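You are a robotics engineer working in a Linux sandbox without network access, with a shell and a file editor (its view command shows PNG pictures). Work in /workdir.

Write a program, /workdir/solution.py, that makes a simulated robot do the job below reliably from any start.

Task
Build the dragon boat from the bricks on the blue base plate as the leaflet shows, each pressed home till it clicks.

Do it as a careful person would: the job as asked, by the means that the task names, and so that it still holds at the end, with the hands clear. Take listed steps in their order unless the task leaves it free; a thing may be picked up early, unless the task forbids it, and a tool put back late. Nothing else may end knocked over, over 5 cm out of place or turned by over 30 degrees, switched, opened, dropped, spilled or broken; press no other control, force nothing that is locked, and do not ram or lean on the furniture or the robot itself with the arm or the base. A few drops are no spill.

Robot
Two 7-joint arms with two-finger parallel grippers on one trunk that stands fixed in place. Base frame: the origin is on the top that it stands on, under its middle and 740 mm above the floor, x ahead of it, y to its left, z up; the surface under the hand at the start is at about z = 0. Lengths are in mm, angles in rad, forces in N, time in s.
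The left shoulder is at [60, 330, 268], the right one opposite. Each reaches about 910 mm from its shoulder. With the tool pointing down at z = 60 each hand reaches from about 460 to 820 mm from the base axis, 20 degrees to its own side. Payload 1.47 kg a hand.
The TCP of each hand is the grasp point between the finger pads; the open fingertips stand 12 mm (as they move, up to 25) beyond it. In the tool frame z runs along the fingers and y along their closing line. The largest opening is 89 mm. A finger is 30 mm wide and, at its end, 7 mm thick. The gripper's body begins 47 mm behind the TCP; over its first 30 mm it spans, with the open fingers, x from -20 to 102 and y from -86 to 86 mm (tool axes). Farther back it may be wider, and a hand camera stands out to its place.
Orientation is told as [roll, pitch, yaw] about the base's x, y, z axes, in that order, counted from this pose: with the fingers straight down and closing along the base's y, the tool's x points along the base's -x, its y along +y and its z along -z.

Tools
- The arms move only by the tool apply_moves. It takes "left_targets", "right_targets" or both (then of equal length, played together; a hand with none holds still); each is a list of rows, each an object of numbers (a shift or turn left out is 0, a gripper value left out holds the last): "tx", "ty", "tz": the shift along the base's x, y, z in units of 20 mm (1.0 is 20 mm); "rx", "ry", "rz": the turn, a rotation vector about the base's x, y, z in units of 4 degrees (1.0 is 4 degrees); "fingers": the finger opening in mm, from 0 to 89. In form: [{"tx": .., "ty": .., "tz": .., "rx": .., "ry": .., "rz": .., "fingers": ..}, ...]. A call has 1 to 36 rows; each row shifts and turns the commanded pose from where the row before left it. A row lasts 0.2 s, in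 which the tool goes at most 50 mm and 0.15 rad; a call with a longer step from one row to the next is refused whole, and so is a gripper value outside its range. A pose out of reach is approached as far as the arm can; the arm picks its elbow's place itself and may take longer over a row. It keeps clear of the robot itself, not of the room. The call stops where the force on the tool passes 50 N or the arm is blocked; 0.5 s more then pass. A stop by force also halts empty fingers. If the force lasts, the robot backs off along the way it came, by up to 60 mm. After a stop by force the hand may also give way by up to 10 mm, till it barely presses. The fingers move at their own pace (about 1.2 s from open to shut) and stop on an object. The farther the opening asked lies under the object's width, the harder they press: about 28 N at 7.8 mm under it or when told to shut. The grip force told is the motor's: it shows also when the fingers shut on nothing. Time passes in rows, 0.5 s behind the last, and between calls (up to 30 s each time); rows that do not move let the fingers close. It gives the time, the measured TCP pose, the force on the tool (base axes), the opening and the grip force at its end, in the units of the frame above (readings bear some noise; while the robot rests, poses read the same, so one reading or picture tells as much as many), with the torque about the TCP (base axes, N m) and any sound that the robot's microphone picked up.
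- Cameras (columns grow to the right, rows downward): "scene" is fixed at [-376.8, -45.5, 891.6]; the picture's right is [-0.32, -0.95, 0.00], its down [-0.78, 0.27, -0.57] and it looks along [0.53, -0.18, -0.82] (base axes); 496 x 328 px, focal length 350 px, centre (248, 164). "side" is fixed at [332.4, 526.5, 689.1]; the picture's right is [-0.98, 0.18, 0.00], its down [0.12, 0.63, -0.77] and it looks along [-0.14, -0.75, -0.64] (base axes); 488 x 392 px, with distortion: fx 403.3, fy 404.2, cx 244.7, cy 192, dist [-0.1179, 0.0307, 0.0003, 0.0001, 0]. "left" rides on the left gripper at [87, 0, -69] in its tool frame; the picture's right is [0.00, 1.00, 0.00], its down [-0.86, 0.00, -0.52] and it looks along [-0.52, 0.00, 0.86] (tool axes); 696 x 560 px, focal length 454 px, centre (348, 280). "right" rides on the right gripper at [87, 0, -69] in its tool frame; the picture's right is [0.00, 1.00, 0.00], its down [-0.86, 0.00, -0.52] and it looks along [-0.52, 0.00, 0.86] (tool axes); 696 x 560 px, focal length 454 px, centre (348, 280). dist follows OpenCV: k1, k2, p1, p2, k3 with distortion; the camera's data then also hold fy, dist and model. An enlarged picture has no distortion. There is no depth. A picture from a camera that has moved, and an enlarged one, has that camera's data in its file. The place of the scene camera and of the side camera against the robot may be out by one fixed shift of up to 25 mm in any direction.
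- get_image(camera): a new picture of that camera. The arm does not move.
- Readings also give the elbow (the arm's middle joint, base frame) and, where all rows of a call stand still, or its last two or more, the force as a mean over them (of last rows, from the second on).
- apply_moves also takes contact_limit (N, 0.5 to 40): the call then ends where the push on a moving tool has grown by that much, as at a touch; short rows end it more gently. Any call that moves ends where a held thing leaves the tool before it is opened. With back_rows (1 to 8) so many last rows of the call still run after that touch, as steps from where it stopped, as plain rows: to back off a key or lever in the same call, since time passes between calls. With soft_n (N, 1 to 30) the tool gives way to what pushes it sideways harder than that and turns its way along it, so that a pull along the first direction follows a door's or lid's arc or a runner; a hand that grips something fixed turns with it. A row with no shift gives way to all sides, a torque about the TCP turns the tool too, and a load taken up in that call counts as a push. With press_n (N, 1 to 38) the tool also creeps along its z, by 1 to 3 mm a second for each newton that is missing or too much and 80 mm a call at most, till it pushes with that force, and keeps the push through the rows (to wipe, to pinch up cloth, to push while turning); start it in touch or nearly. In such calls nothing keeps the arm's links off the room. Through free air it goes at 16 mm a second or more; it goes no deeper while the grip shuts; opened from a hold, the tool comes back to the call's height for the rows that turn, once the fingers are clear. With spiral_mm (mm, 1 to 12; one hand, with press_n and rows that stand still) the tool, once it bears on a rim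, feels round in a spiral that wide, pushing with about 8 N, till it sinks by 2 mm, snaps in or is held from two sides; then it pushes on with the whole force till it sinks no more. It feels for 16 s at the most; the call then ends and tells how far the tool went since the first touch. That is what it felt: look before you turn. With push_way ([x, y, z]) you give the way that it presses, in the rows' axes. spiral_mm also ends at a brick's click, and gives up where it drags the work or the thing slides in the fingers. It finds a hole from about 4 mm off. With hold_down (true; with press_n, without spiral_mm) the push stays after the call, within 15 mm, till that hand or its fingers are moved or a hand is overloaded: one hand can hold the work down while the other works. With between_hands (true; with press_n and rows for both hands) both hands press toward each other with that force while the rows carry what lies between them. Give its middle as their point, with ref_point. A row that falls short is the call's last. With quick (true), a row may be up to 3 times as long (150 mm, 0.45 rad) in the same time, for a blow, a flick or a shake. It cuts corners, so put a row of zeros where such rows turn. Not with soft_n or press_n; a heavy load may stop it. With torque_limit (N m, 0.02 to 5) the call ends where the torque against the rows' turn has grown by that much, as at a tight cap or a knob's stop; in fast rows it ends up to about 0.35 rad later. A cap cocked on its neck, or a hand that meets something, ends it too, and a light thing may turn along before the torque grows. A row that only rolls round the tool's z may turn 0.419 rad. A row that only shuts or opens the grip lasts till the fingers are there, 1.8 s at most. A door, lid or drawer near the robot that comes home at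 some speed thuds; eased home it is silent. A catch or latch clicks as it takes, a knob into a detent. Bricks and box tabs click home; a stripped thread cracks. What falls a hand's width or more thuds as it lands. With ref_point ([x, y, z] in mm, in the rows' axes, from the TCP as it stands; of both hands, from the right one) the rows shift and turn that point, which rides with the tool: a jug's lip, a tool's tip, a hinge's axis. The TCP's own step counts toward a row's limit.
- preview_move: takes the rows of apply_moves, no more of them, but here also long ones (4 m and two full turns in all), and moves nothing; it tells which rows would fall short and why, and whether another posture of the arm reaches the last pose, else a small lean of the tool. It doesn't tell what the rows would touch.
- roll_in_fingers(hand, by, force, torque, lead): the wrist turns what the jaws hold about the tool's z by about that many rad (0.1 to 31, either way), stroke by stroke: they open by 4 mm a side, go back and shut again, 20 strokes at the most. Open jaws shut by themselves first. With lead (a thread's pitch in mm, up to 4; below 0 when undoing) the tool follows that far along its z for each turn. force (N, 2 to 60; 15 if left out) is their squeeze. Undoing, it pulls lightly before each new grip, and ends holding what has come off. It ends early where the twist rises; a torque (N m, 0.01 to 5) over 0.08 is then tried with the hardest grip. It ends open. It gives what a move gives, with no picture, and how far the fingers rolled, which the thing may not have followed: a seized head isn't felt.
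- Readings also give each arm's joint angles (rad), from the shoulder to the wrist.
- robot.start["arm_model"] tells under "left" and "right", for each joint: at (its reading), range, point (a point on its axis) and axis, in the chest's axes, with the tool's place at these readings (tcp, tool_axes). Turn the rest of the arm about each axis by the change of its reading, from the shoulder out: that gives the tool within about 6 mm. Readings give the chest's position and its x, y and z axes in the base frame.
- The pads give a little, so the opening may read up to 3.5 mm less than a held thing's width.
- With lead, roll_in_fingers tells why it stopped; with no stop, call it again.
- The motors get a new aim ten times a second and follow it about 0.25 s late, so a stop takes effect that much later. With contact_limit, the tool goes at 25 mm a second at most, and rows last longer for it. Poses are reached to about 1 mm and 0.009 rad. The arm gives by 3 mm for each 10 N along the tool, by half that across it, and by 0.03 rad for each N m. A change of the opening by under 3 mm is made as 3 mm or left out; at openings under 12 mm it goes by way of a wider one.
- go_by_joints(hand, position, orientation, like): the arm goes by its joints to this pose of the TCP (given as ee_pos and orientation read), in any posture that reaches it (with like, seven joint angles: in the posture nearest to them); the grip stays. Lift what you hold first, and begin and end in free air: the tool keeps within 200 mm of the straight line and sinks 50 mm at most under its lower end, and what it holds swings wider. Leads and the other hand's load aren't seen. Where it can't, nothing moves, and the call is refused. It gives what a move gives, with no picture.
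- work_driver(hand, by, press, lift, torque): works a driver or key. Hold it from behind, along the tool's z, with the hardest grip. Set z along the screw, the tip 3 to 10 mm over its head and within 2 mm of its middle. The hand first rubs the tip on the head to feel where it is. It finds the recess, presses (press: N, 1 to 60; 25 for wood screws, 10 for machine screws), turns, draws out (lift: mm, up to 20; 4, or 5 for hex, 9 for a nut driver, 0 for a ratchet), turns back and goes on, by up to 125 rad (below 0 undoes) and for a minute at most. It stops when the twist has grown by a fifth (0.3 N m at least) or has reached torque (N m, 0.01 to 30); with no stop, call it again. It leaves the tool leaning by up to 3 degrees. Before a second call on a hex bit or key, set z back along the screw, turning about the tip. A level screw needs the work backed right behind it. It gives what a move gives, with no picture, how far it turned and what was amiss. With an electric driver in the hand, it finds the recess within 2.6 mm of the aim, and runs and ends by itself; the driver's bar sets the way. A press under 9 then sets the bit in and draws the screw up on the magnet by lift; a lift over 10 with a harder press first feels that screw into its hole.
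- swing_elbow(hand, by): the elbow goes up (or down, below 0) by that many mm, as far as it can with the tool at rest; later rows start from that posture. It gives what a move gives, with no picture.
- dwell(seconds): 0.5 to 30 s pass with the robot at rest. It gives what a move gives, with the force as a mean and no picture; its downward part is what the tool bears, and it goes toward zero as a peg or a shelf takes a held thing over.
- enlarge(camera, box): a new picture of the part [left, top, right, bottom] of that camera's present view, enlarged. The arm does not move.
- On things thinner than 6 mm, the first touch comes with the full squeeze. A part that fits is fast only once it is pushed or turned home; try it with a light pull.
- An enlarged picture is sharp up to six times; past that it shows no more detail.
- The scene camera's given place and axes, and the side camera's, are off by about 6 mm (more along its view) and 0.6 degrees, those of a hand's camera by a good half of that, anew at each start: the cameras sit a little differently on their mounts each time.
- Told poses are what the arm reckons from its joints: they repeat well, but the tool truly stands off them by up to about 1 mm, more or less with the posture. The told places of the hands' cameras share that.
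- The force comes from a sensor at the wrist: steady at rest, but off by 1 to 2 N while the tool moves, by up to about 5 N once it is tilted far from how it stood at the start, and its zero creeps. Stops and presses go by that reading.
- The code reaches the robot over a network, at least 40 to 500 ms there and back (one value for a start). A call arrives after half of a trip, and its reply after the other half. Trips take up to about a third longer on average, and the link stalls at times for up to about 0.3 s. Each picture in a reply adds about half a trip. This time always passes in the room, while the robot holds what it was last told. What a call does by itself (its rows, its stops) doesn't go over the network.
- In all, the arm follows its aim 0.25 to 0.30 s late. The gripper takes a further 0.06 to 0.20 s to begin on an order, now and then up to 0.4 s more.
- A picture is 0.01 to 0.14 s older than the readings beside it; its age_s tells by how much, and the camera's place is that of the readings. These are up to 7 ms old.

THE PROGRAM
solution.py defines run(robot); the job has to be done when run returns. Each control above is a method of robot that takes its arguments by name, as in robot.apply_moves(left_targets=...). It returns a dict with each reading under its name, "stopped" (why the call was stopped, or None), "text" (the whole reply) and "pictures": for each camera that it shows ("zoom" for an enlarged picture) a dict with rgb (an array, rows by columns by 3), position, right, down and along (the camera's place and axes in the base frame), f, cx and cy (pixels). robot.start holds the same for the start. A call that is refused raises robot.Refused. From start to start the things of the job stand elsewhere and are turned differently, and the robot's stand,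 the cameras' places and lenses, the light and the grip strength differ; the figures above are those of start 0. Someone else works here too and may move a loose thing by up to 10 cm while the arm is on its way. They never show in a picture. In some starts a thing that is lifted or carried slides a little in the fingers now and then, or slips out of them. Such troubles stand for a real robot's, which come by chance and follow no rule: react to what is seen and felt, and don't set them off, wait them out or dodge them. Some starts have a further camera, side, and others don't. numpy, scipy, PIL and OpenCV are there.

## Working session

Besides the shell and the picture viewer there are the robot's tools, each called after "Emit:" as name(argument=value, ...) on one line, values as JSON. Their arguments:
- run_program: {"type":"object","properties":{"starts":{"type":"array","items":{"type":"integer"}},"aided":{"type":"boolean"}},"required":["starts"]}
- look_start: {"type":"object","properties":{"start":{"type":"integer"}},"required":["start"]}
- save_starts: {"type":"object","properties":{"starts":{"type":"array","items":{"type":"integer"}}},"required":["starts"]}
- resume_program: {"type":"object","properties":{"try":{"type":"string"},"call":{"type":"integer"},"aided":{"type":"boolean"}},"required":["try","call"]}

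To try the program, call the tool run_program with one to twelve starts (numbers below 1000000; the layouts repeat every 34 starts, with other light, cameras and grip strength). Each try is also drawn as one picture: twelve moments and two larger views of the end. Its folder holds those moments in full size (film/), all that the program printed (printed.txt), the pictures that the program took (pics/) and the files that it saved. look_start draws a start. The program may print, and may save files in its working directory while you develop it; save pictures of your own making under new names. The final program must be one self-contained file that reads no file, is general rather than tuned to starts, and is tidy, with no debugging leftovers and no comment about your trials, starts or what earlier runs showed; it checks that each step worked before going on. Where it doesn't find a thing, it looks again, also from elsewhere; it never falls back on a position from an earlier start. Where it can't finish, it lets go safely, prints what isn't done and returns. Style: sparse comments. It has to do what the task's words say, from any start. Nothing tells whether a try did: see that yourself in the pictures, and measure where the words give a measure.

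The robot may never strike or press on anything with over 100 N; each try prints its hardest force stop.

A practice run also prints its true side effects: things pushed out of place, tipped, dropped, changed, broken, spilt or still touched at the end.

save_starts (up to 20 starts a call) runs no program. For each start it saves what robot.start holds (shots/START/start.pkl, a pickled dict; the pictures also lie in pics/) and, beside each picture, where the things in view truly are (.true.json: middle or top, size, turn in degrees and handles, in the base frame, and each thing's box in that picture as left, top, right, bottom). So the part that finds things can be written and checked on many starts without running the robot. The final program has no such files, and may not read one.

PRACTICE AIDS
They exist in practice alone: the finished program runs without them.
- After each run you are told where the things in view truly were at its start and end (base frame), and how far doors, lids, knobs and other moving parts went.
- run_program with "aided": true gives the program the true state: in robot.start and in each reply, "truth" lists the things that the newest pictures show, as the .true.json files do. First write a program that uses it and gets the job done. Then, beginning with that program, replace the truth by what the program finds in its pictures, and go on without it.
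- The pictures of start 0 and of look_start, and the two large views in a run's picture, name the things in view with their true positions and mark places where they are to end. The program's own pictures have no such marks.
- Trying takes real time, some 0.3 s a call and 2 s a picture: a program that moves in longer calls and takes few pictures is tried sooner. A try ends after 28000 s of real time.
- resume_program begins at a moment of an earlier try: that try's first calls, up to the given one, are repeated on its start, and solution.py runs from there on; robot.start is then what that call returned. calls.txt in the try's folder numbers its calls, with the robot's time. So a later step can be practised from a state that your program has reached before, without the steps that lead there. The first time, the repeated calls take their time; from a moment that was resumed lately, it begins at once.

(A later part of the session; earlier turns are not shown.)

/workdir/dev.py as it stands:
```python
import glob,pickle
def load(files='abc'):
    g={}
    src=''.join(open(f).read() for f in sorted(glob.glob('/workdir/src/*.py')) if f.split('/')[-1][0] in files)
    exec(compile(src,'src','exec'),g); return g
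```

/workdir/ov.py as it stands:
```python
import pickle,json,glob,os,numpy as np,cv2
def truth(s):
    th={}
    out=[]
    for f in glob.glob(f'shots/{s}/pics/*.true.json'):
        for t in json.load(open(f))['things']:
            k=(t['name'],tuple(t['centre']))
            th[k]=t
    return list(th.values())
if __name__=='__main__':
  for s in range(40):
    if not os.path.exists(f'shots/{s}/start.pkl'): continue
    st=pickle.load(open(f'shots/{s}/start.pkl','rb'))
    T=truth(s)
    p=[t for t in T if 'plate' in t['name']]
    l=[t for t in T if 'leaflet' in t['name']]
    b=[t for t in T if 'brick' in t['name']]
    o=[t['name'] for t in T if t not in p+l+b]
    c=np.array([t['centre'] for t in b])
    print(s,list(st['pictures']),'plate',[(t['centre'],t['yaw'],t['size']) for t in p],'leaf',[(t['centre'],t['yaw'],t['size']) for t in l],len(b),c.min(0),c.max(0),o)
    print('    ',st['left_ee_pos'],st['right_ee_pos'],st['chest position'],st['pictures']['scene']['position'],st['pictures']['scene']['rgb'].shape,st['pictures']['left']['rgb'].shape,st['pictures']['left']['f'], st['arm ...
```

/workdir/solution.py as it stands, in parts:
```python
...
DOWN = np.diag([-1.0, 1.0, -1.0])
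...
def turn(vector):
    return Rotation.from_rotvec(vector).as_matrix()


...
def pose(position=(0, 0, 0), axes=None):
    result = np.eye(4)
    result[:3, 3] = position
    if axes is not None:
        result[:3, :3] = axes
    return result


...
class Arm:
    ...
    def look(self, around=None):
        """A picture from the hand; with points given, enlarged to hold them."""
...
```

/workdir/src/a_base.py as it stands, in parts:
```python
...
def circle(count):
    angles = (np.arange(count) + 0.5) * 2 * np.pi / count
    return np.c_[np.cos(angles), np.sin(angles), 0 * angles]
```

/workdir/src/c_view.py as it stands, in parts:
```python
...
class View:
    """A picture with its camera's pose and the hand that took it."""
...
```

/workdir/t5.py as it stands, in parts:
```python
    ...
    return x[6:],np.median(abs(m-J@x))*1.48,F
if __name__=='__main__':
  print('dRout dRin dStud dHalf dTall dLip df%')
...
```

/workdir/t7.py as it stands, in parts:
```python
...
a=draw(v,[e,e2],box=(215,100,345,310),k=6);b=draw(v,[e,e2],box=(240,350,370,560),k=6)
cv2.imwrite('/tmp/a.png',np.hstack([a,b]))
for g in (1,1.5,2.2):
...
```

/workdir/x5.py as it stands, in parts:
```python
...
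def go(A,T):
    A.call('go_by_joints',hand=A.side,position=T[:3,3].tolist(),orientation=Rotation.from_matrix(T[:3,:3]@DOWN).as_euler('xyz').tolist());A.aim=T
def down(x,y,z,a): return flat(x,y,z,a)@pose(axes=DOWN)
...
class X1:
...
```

```bash
cd /workdir; python - <<'E'
import numpy as np
np.set_printoptions(precision=3,suppress=True,linewidth=200)
O=np.load('runs/011_start6/O.npy');c=np.array([380,200,100.])+np.cumsum(O[:,:3],0)
last=None
for i,(a,o) in enumerate(zip(c,O)):
    if last is None or abs(o[4:7]-last[4:7]).max()>.15 or abs(o[7:]-last[7:]).max()>.0015: print(i,a,o[4:7],o[7:])
    last=o
E
```

```text
0 [380.2 200.  100. ] [380.1 200.   99.9] [-0.004 -0.002  0.297]
3 [380.8 200.  100. ] [380.6 200.9  99.7] [-0.004 -0.002  0.297]
5 [381.2 200.  100. ] [381.4 199.6  99.8] [-0.004 -0.002  0.297]
10 [382.2 200.  100. ] [382.3 200.5  99.7] [-0.004 -0.002  0.297]
12 [382.6 200.  100. ] [382.9 199.6  99.8] [-0.004 -0.002  0.297]
16 [383.4 200.  100. ] [383.5 200.4  99.5] [-0.004 -0.002  0.297]
20 [384.2 200.  100. ] [384.5 199.5  99.5] [-0.004 -0.002  0.297]
23 [384.4 200.4 100. ] [385.1 200.3  99.3] [-0.004 -0.002  0.297]
25 [384.4 200.8 100. ] [384.2 201.   99.7] [-0.004 -0.002  0.297]
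30 [384.4 201.8 100. ] [384.6 202.4 100.4] [-0.004 -0.002  0.297]
37 [384.4 203.2 100. ] [384.6 203.9 100.5] [-0.004 -0.002  0.297]
49 [384.4 204.4 101.2] [383.8 204.7 101.3] [-0.004 -0.002  0.297]
54 [384.4 204.4 102.2] [384.2 204.5 102.4] [-0.004 -0.002  0.297]
58 [384.4 204.4 103. ] [383.8 204.6 103.2] [-0.004 -0.002  0.297]
63 [384.4 204.4 104. ] [383.9 204.6 104.2] [-0.004 -0.002  0.297]
71 [383.2 204.4 104.4] [383.3 204.  104.1] [-0.004 -0.002  0.297]
74 [382.6 204.4 104.4] [382.7 205.1 104.1] [-0.004 -0.002  0.297]
77 [382.  204.4 104.4] [381.8 204.2 104.1] [-0.004 -0.002  0.297]
82 [381.  204.4 104.4] [381.1 205.  104. ] [-0.004 -0.002  0.297]
84 [380.6 204.4 104.4] [380.5 204.2 104. ] [-0.004 -0.002  0.297]
89 [380.  204.4 104.4] [380.6 204.3 104. ] [-0.004 -0.002  0.305]
93 [380.  204.4 104.4] [380.6 204.2 104. ] [-0.003 -0.001  0.314]
98 [380.  204.4 104.4] [380.6 204.3 103.9] [-0.003 -0.002  0.323]
103 [380.  204.4 104.4] [380.6 204.2 103.9] [0.005 0.001 0.323]
107 [380.  204.4 104.4] [379.8 204.7 104.1] [ 0.009 -0.007  0.323]
108 [380.  204.4 104.4] [379.9 204.9 104.1] [ 0.009 -0.007  0.323]
109 [380.  204.4 104.4] [380.  204.8 104.1] [ 0.016 -0.003  0.323]
114 [380.  204.4 104.4] [380.  204.6 104.1] [ 0.028 -0.009  0.323]
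116 [380.  204.4 104.4] [380.3 200.4 100.7] [0.    0.002 0.3  ]
117 [380.  204.4 104.4] [380.2 200.5 100.7] [0.    0.001 0.302]
120 [380.  204.4 104.4] [381.  199.3  99.6] [0.    0.001 0.302]
122 [380.  204.4 104.4] [381.7 200.3 100.6] [0.    0.001 0.302]
123 [380.  204.4 104.4] [381.6 200.3 100.4] [0.    0.001 0.302]
126 [380.  204.4 104.4] [383.2 200.  100.5] [0.    0.001 0.302]
```

```bash
cd /workdir
python - <<'E'
import pickle,numpy as np,cv2
np.set_printoptions(precision=3,suppress=True,linewidth=200)
st=pickle.load(open('shots/0/start.pkl','rb'))
for h in('left','right'):
    print(h)
    for k,v in st['arm_model'][h].items(): print('  ',k,np.array(v).tolist())
print([k for k in st])
import ov
for s in (0,1,2,3): print([t for t in ov.truth(s) if 'leaf' in t['name']])
ims=[]
for s in (0,1,2,3,4,5,7,9,10,11,12,13):
    st=pickle.load(open(f'shots/{s}/start.pkl','rb'));im=st['pictures']['scene']['rgb'][...,::-1]
    k=min(500/im.shape[1],380/im.shape[0]);im=cv2.resize(im,None,fx=k,fy=k,interpolation=cv2.INTER_AREA);c=np.zeros((380,500,3),np.uint8);c[:im.shape[0],:im.shape[1]]=im[:380,:500];cv2.putText(c,str(s),(5,20),0,.7,(0,0,255),2);ims.append(c)
cv2.imwrite('/tmp/a.png',np.vstack([np.hstack(ims[i:i+4]) for i in (0,4,8)]))
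E
```

```text
left
   at [0.88157, 0.14329, 0.01885, 1.59034, -0.00244, 1.40639, -2.23978]
   range [[-3.05433, 3.05433], [-2.02458, 2.05949], [-3.05433, 3.05433], [-0.05236, 3.15905], [-3.05433, 3.05433], [-1.65806, 3.10669], [-3.05433, 3.05433]]
   point [[60.0, 330.0, 0.0], [60.0, 330.0, 0.0], [86.6, 297.7, 290.0], [118.9, 257.0, 282.5], [336.7, -17.6, 303.5], [336.7, -17.6, 303.5], [384.0, -77.3, 206.6]]
   axis [[0.0, 0.0, -1.0], [0.7717, 0.6359, 0.0], [-0.0908, 0.1102, -0.9898], [0.7835, 0.6214, -0.0027], [-0.6129, 0.7734, 0.1621], [0.7837, 0.6211, -0.0003], [-0.0007, 0.0014, 1.0]]
   slides [False, False, False, False, False, False, False]
   tcp [384.1, -77.5, 56.8]
   tool_axes [[-1.0, -0.0012, -0.0007], [-0.0011, 1.0, -0.0015], [0.0007, -0.0014, -1.0]]
right
   at [1.82282, -0.61052, -1.5769, 1.94709, -0.64403, 1.26048, -2.67192]
   range [[-3.05433, 3.05433], [-2.02458, 2.05949], [-3.05433, 3.05433], [-0.05236, 3.15905], [-3.05433, 3.05433], [-1.65806, 3.10669], [-3.05433, 3.05433]]
   point [[60.0, -330.0, 0.0], [60.0, -330.0, 0.0], [101.9, -492.7, 240.1], [152.8, -479.9, 239.9], [481.6, -365.1, 194.6], [481.6, -365.1, 194.6], [549.4, -330.5, 97.7]]
   axis [[0.0, 0.0, 1.0], [-0.9684, -0.2493, 0.0], [0.143, -0.5552, 0.8193], [-0.1984, 0.7949, 0.5733], [0.8492, 0.4315, -0.3043], [-0.4524, 0.8918, 0.0018], [0.0002, 0.0021, -1.0]]
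   slides [False, False, False, False, False, False, False]
   tcp [549.4, -330.2, -52.1]
   tool_axes [[-1.0, 0.0001, -0.0002], [0.0001, 1.0, 0.0021], [0.0002, 0.0021, -1.0]]
['stopped', 'text', 'time_s', 'left_ee_pos', 'left_orientation', 'left_ft_force', 'left_ft_torque', 'left_opening', 'left_gripper_force', 'left_joint angles', 'left_elbow', 'right_ee_pos', 'right_orientation', 'right_ft_force', 'right_ft_torque', 'right_opening', 'right_gripper_force', 'right_joint angles', 'right_elbow', 'chest position', 'chest axes', 'pictures', 'arm_model']
[{'name': 'leaflet', 'centre': [448.0, 83.0, 133.0], 'size': [420.0, 193.0, 265.0], 'yaw': -47.0, 'tilt': 0, 'foot_top_z': [0.0, 265.0], 'box': [292, 0, 696, 560]}]
[{'name': 'leaflet', 'centre': [571.0, 144.0, 133.0], 'size': [420.0, 193.0, 265.0], 'yaw': -89.0, 'tilt': 0, 'foot_top_z': [0.0, 265.0], 'box': [0, 248, 460, 560]}]
[{'name': 'leaflet', 'centre': [511.0, -8.0, 133.0], 'size': [420.0, 193.0, 265.0], 'yaw': -50.0, 'tilt': 0, 'foot_top_z': [0.0, 265.0], 'box': [73, 0, 696, 560]}]
[{'name': 'leaflet', 'centre': [558.0, -260.0, 133.0], 'size': [420.0, 193.0, 265.0], 'yaw': -89.0, 'tilt': 0, 'foot_top_z': [0.0, 265.0], 'box': [0, 121, 317, 549]}]
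```

View /tmp/a.png

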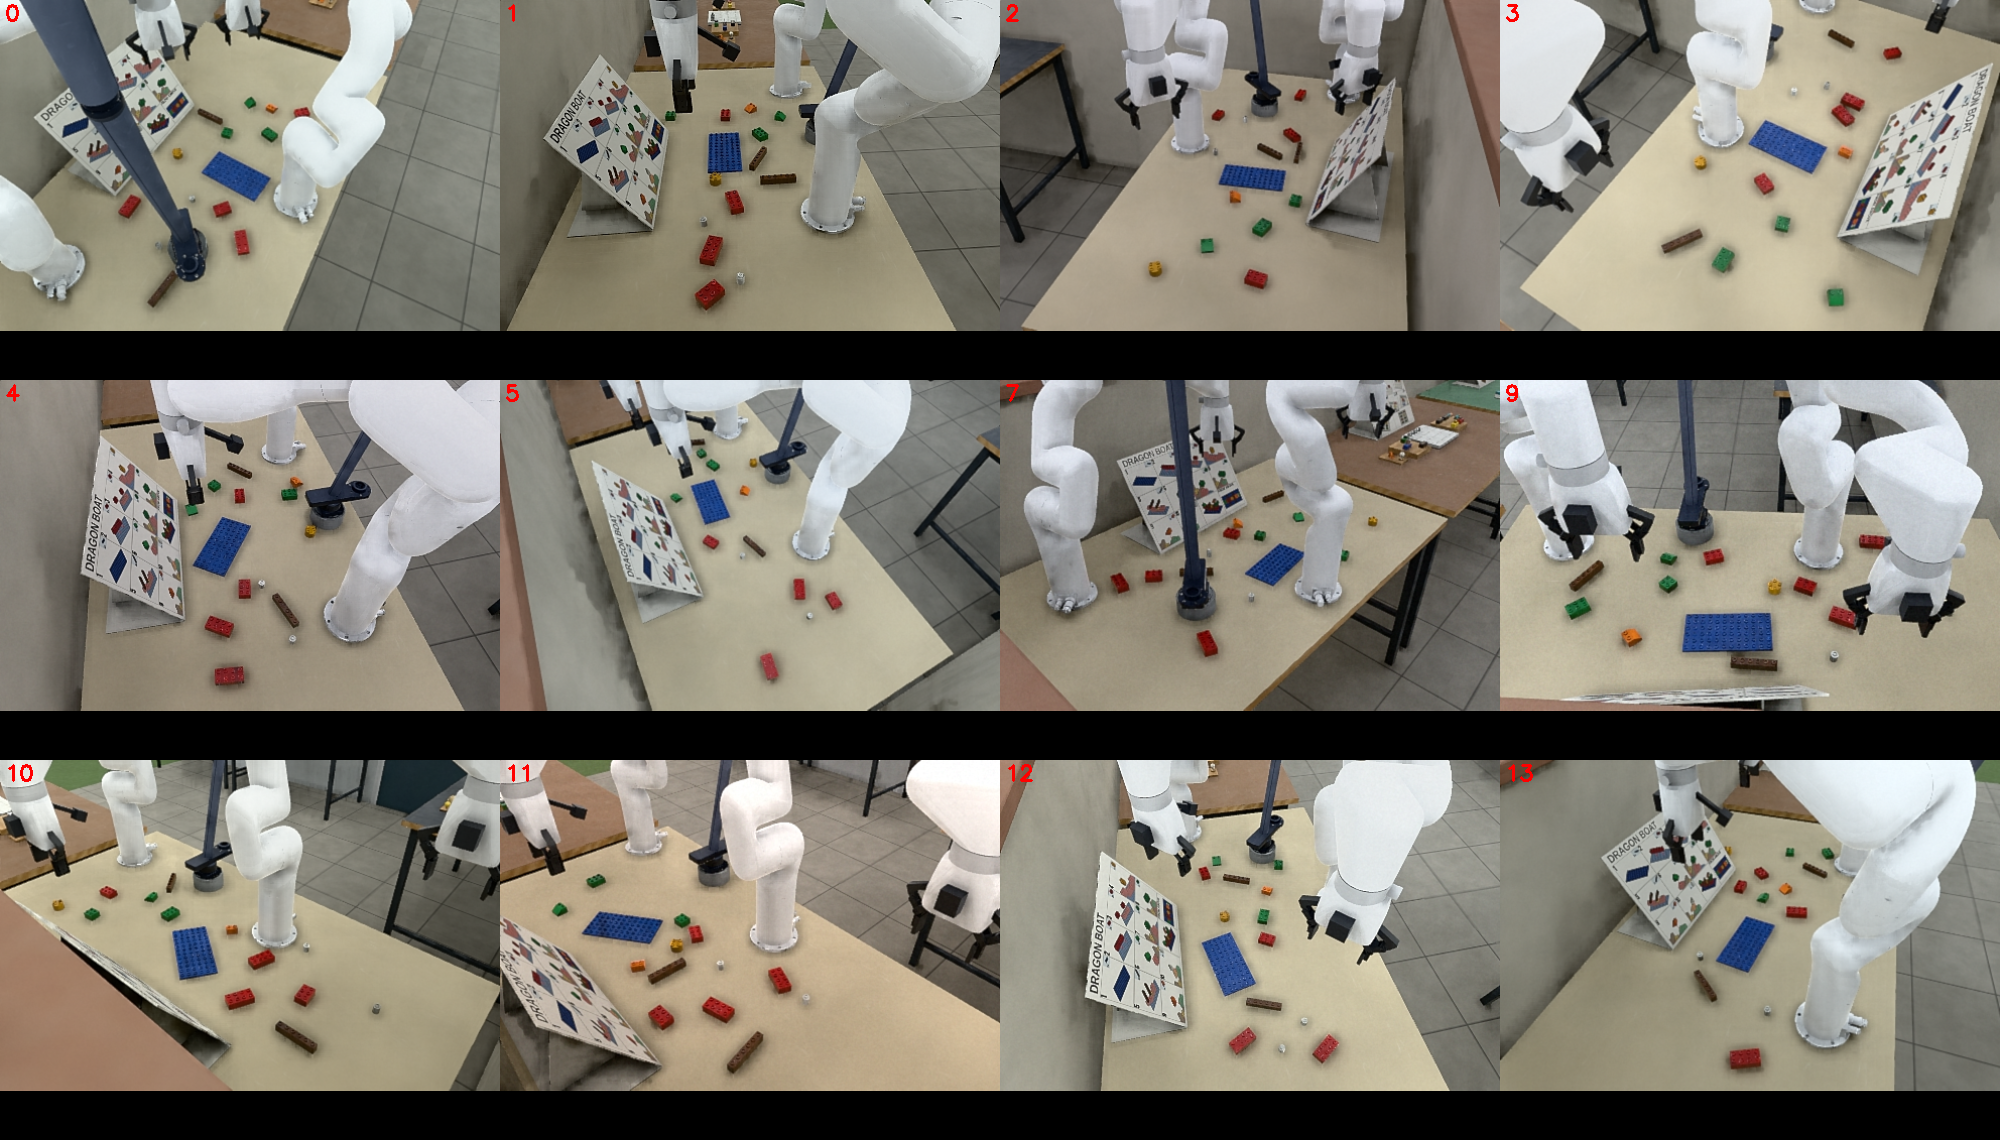

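```bash
cd /workdir; cat > t8.py <<'E'
import pickle,numpy as np,cv2,ov,sys,os
def proj(p,X):
    d=X-p['position'];z=d@p['along'];x=d@p['right']/z;y=d@p['down']/z
    r2=x*x+y*y
    if 'dist' in p:
        k=p['dist'];g=1+k[0]*r2+k[1]*r2*r2;x,y=x*g,y*g
    return np.stack([p['cx']+p['f']*x,p['cy']+p.get('fy',p['f'])*y],-1),(z>0)&(r2<1.5)
ims=[]
for s in map(int,sys.argv[1:]):
    st=pickle.load(open(f'shots/{s}/start.pkl','rb'));T=ov.truth(s);l=[t for t in T if 'leaf' in t['name']][0]
    a=np.radians(l['yaw']);ex=np.array([np.cos(a),np.sin(a),0]);ey=np.array([-np.sin(a),np.cos(a),0]);c=np.r_[l['centre'][:2],0]
    u,v=np.meshgrid(np.arange(-1200,1200,4.),np.arange(250,-900,-4.));Xp=c+u[...,None]*ex+v[...,None]*ey
    out=np.zeros((*u.shape,3),np.uint8)
    for k in ('side','scene'):
        if k not in st['pictures']: continue
        p=st['pictures'][k];q,ok=proj(p,Xp);h,w=p['rgb'].shape[:2];ok&=(q>0).all(-1)&(q<[w-1,h-1]).all(-1)
        im=cv2.remap(p['rgb'],q.astype(np.float32),None,cv2.INTER_LINEAR);out[ok]=im[ok]
    out=out[...,::-1].copy()
    def px(P): d=np.r_[P[:2],0]-c;return int((d@ex+1200)/4),int((250-d@ey)/4)
    for P in ([60,330],[60,-330],[0,0]): cv2.circle(out,px(np.array(P,float)),14,(255,0,255),1)
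    for t in T: cv2.circle(out,px(np.array(t['centre'])),2,(0,0,0),-1)
    for h in('left','right'): cv2.drawMarker(out,px(np.array(st[h+'_ee_pos'])),(255,255,0),0,10)
    cv2.rectangle(out,(248,38),(352,87),(0,255,0),1);cv2.putText(out,str(s),(5,20),0,.7,(0,0,255),2);ims.append(out)
cv2.imwrite('/tmp/a.png',np.vstack([np.hstack(ims[i:i+3]) for i in range(0,len(ims),3)]))
E
python t8.py 0 1 2 3 4 5 7 8 9 10 11 12
```

```text
(no output)
```

View /tmp/a.png

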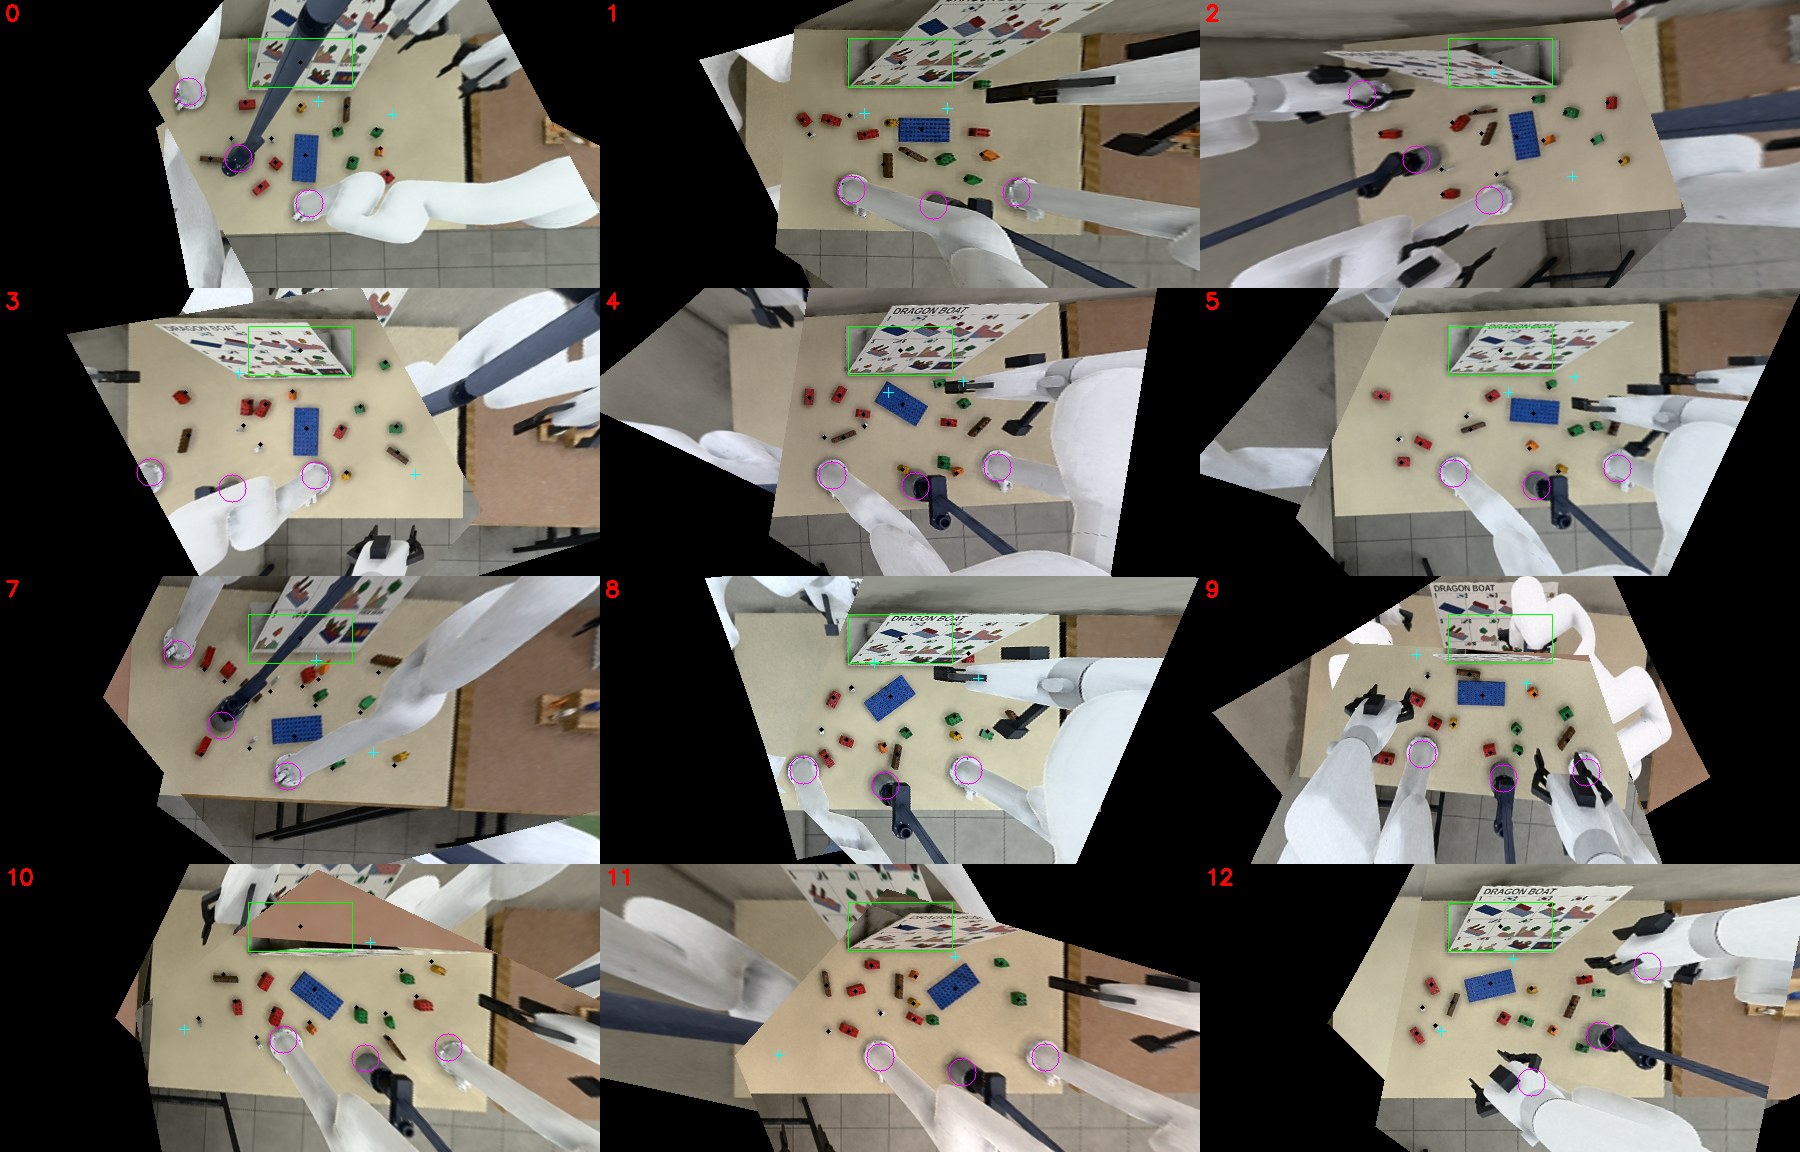

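```bash
cd /workdir; cat > e6.py <<'E'
def run(robot):
    import pickle
    s=X1(robot,'left');A=s.A;O=s.O;out={}
    def shot(A,name,p,yaw,pitch):
        T=pose(p,turn(Z*yaw)@turn(-Y*pitch)@DOWN)
        try: go(A,T)
        except robot.Refused as e: print(name,e);return
        v=A.look();out[name]=dict(rgb=v.rgb,f=v.f,centre=v.centre,camera=v.camera,tool=v.tool,opening=v.opening);print(name,A.joints)
    go(O,down(330,-400,300,0))
    shot(A,'back1',[380,330,480],0,1.1)
    shot(A,'back2',[380,330,330],0,1.2)
    shot(A,'left1',[380,380,400],1.4,1.0)
    shot(A,'left2',[420,380,250],1.7,.6)
    go(A,down(400,330,300,0))
    shot(O,'mast1',[300,-250,200],2.2,.7)
    shot(O,'mast2',[400,-100,200],2.9,.7)
    shot(O,'base1',[400,-100,200],2.2,.7)
    go(O,down(330,-400,300,0))
    shot(O,'mast3',[-150,-280,250],1.3,.7)
    pickle.dump(out,open('D.pkl','wb'))
E
cat src/[abcf]*.py x5.py e6.py > solution.py
```

```text
(no output)
```

Emit:
run_program(starts=[1], aided=true)

```text
start 1: the program ran to its end; ended at 35 s after 19 calls; force stops 0; side effects: none; picture: runs/013_start1/film.png
truly, at the start (base frame, mm): blue base plate middle [303.0, 55.0, 5.0], turned -90.0 degrees; red two-by-four brick middle [282.0, 280.0, 12.0], turned 103.0 degrees; red two-by-four brick middle [335.0, 424.0, 12.0], turned 73.0 degrees; red two-by-three brick middle [297.0, -148.0, 12.0], turned 86.0 degrees; red two-by-three brick middle [336.0, 529.0, 12.0], turned -140.0 degrees; yellow round brick middle [329.0, 190.0, 12.0], turned 140.0 degrees; brown one-by-six brick middle [206.0, 106.0, 12.0], turned -118.0 degrees; brown one-by-six brick middle [162.0, 202.0, 12.0], turned 1.0 degrees; green two-by-two sloped brick middle [110.0, -127.0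, 12.0], turned 155.0 degrees; green two-by-two brick middle [483.0, -159.0, 12.0], turned -93.0 degrees; green two-by-three brick middle [190.0, -19.0, 12.0], turned 118.0 degrees; orange two-by-two sloped brick middle [208.0, -190.0, 12.0], turned 33.0 degrees; white round brick middle [277.0, 500.0, 12.0], turned -123.0 degrees; white round brick middle [355.0, 341.0, 12.0], turned 36.0 degrees; leaflet middle [571.0, 144.0, 133.0], turned -89.0 degrees
truly, at the end (base frame, mm): blue base plate middle [303.0, 55.0, 5.0], turned -90.0 degrees; red two-by-four brick middle [282.0, 280.0, 12.0], turned 103.0 degrees; red two-by-four brick middle [335.0, 424.0, 12.0], turned 73.0 degrees; red two-by-three brick middle [297.0, -148.0, 12.0], turned 86.0 degrees; red two-by-three brick middle [336.0, 529.0, 12.0], turned -140.0 degrees; yellow round brick middle [329.0, 190.0, 12.0], turned 140.0 degrees; brown one-by-six brick middle [206.0, 106.0, 12.0], turned -118.0 degrees; brown one-by-six brick middle [162.0, 202.0, 12.0], turned 1.0 degrees; green two-by-two sloped brick middle [110.0, -127.0, 12.0], turned 155.0 degrees; green two-by-two brick middle [483.0, -159.0, 12.0], turned -93.0 degrees; green two-by-three brick middle [190.0, -19.0, 12.0], turned 118.0 degrees; orange two-by-two sloped brick middle [208.0, -190.0, 12.0], turned 33.0 degrees; white round brick middle [277.0, 500.0, 12.0], turned -123.0 degrees; white round brick middle [355.0, 341.0, 12.0], turned 36.0 degrees; leaflet middle [571.0, 144.0, 133.0], turned -89.0 degrees
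back1 [-0.52 -0.85  0.06  2.22 -2.5  -0.81 -0.66]
back2 [-0.18 -1.08 -0.18  2.84 -2.44 -0.29 -0.93]
left1 [-1.63 -1.17  0.98  1.87 -2.86 -1.22  0.78]
left2 [-1.96 -1.15  1.3   1.85 -2.54 -1.34  0.97]
mast1 [-0.69 -0.4   0.51  2.52  0.6   1.6   0.49]
mast2 [0.   0.3  0.41 1.82 0.29 1.62 0.6 ]
base1 [0.1  0.01 0.15 2.2  0.67 1.3  0.89]
mast3 [-0.98 -1.69 -0.85  2.4  -0.65  2.79  0.57]
```

```bash
cd /workdir; cat > t9.py <<'E'
from devv import *
D=pickle.load(open('runs/013_start1/D.pkl','rb'))
V={k:View(dict(rgb=d['rgb'],f=d['f'],cx=d['centre'][0]+.5,cy=d['centre'][1]+.5),d['camera'],d['tool'],d['opening']) for k,d in D.items()}
if __name__=='__main__':
  ims=[]
  for k,v in V.items():
    im=v.rgb[...,::-1].copy();cv2.putText(im,k,(5,20),0,.7,(0,0,255),2);ims.append(im);print(k,v.eye)
  while len(ims)%3: ims.append(ims[0]*0)
  cv2.imwrite('/tmp/a.png',np.vstack([np.hstack(ims[i:i+3]) for i in range(0,len(ims),3)]))
E
python t9.py
```

```text
back1 [278.9 330.3 433.9]
back2 [283.7 330.6 274.7]
left1 [361.5 276.5 364.5]
left2 [434.2 271.2 258.5]
mast1 [ 365.1 -339.5  196.6]
mast2 [ 507.3 -127.5  196.6]
base1 [ 464.8 -189.   196.9]
mast3 [-179.7 -386.3  246.6]
```

View /tmp/a.png

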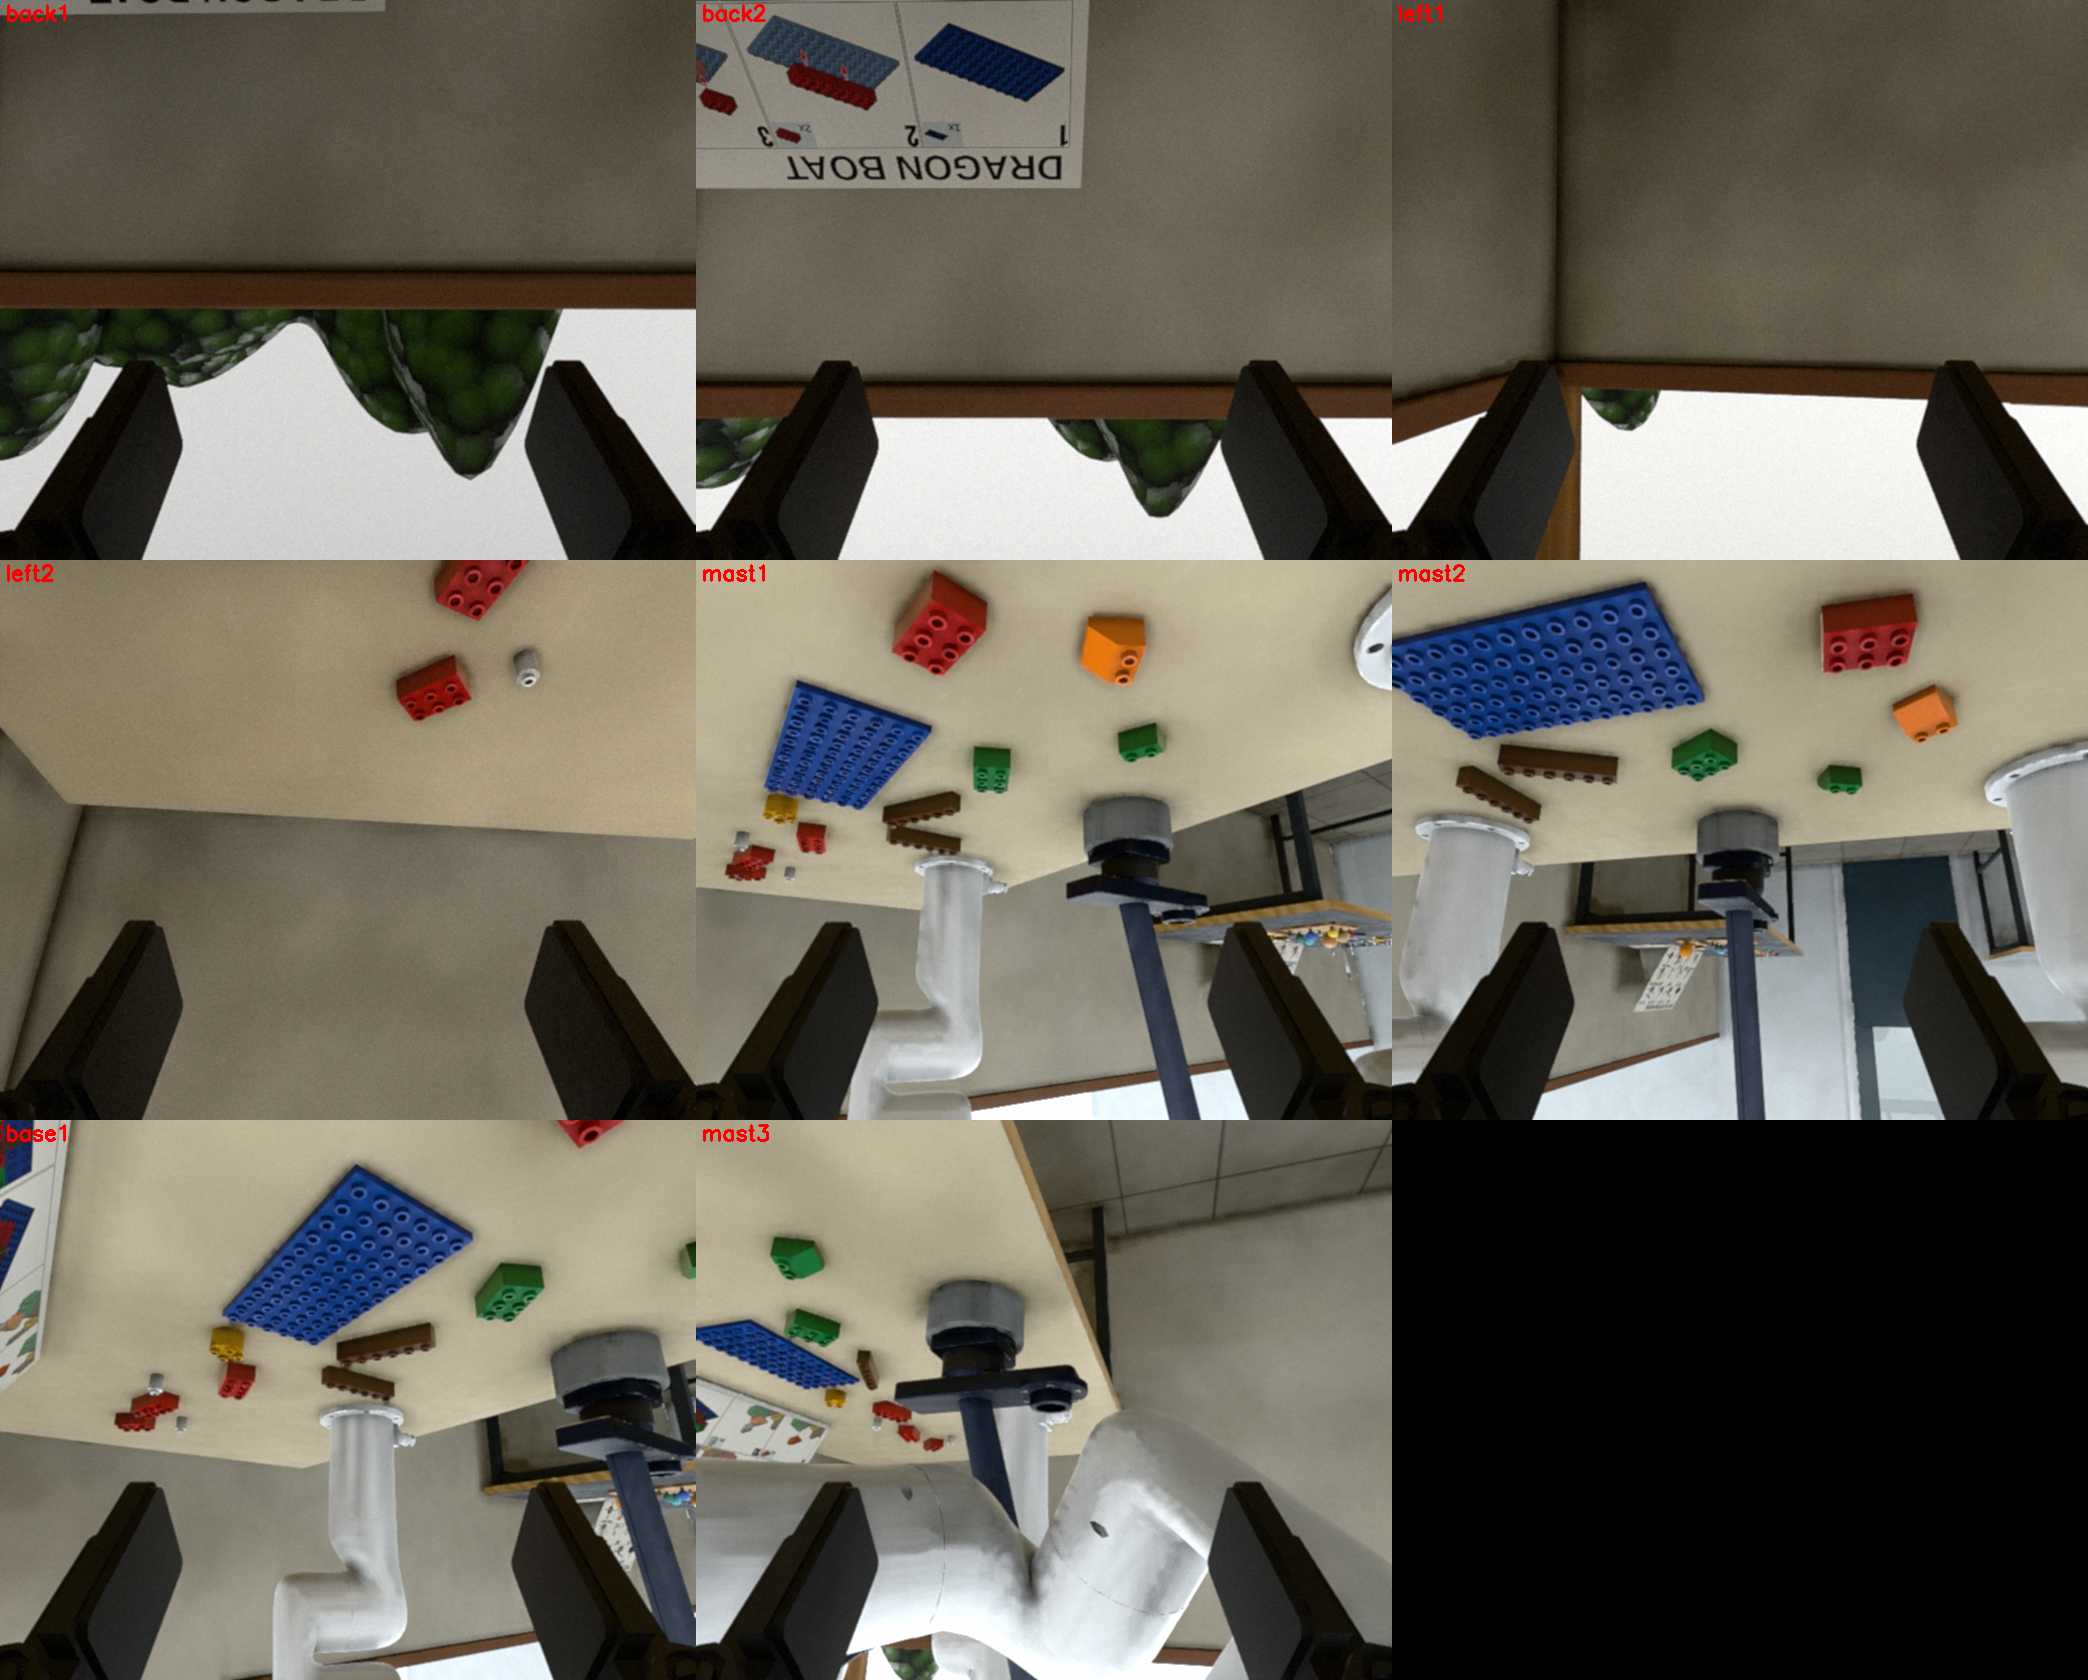

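```bash
cd /workdir; cat > t10.py <<'E'
from t9 import *
def ray(k,u,v):
    w=V[k];return w.eye,w.camera[:3,:3]@np.r_[(np.array([u,v])-w.centre)/w.f,1]
def onp(k,u,v,ax,val):
    e,d=ray(k,u,v);return e+d*(val-e[ax])/d[ax]
for a,b in ((271,382),(308,418)):
    e1,d1=ray('back1',348,a);e2,d2=ray('back2',348,b);t=np.linalg.solve(np.c_[d1[[0,2]],-d2[[0,2]]],(e2-e1)[[0,2]]);print('coping',e1+d1*t[0])
print('table corner',onp('left2',70,243,2,0),onp('left2',690,278,2,0),onp('left2',0,172,2,0))
for y in (800,830,860): print(y,onp('left1',170,360,1,y),onp('left2',85,248,1,y),onp('left2',20,470,1,y))
print('mast3')
for u,v in [(231,200),(329,200),(280,162),(199,270),(391,267),(280,285),(303,345),(355,290)]: print((u,v),onp('mast3',u,v,1,0))
print('mast1')
for u,v in [(387,265),(476,265),(371,325),(511,347),(436,345),(482,555),(464,555),(500,555)]: print((u,v),onp('mast1',u,v,1,0))
print('mast2')
for u,v in [(305,275),(385,275),(307,335),(373,335),(344,558),(372,558)]: print((u,v),onp('mast2',u,v,0,0))
print('base')
for u,v in [(321,297),(405,297),(416,320),(330,330),(393,330),(275,470),(407,490)]: print((u,v),onp('base1',u,v,1,330))
for s in (0,7): print(pickle.load(open(f'shots/{s}/start.pkl','rb'))['pictures']['scene']['position'])
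E
python t10.py
```

```text
coping [726.02 331.31 459.62]
coping [717.85 331.41 495.23]
table corner [694.49 767.97   0.  ] [-95.91 765.46   0.  ] [701.82 638.09   0.  ]
800 [676.16 800.   448.98] [692.51 800.   -10.95] [696.39 800.   241.33]
830 [694.19 830.   453.82] [707.17 830.   -26.23] [711.26 830.   240.35]
860 [712.22 860.   458.66] [721.82 860.   -41.52] [726.13 860.   239.38]
mast3
(231, 200) [57.76  0.    8.64]
(329, 200) [-53.14   0.    24.56]
(280, 162) [  2.85   0.   -29.25]
(199, 270) [87.43  0.   85.99]
(391, 267) [-113.87    0.    102.09]
(280, 285) [ -4.68   0.   110.17]
(303, 345) [-30.58   0.   169.98]
(355, 290) [-79.79   0.   121.36]
mast1
(387, 265) [67.28  0.   29.2 ]
(476, 265) [-81.3    0.    -3.19]
(371, 325) [90.4   0.   96.94]
(511, 347) [-135.09    0.     95.04]
(436, 345) [  0.48   0.   107.03]
(482, 555) [-46.47   0.   312.51]
(464, 555) [-20.01   0.   309.01]
(500, 555) [-74.62   0.   316.23]
mast2
(305, 275) [ 0.   52.67  8.43]
(385, 275) [  0.   -48.13  17.3 ]
(307, 335) [-0.   48.02 84.72]
(373, 335) [  0.   -32.    89.03]
(344, 558) [ -0.     2.67 315.03]
(372, 558) [  0.   -26.07 313.56]
base
(321, 297) [132.54 330.    14.21]
(405, 297) [-29.83 330.   -14.33]
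(416, 320) [-52.3  330.    20.89]
(330, 330) [116.51 330.    59.52]
(393, 330) [ -1.36 330.    44.15]
(275, 470) [191.96 330.   237.52]
(407, 490) [-18.16 330.   272.19]
[-376.8  -45.5  891.6]
[-901.6  -71.6  779.9]
```

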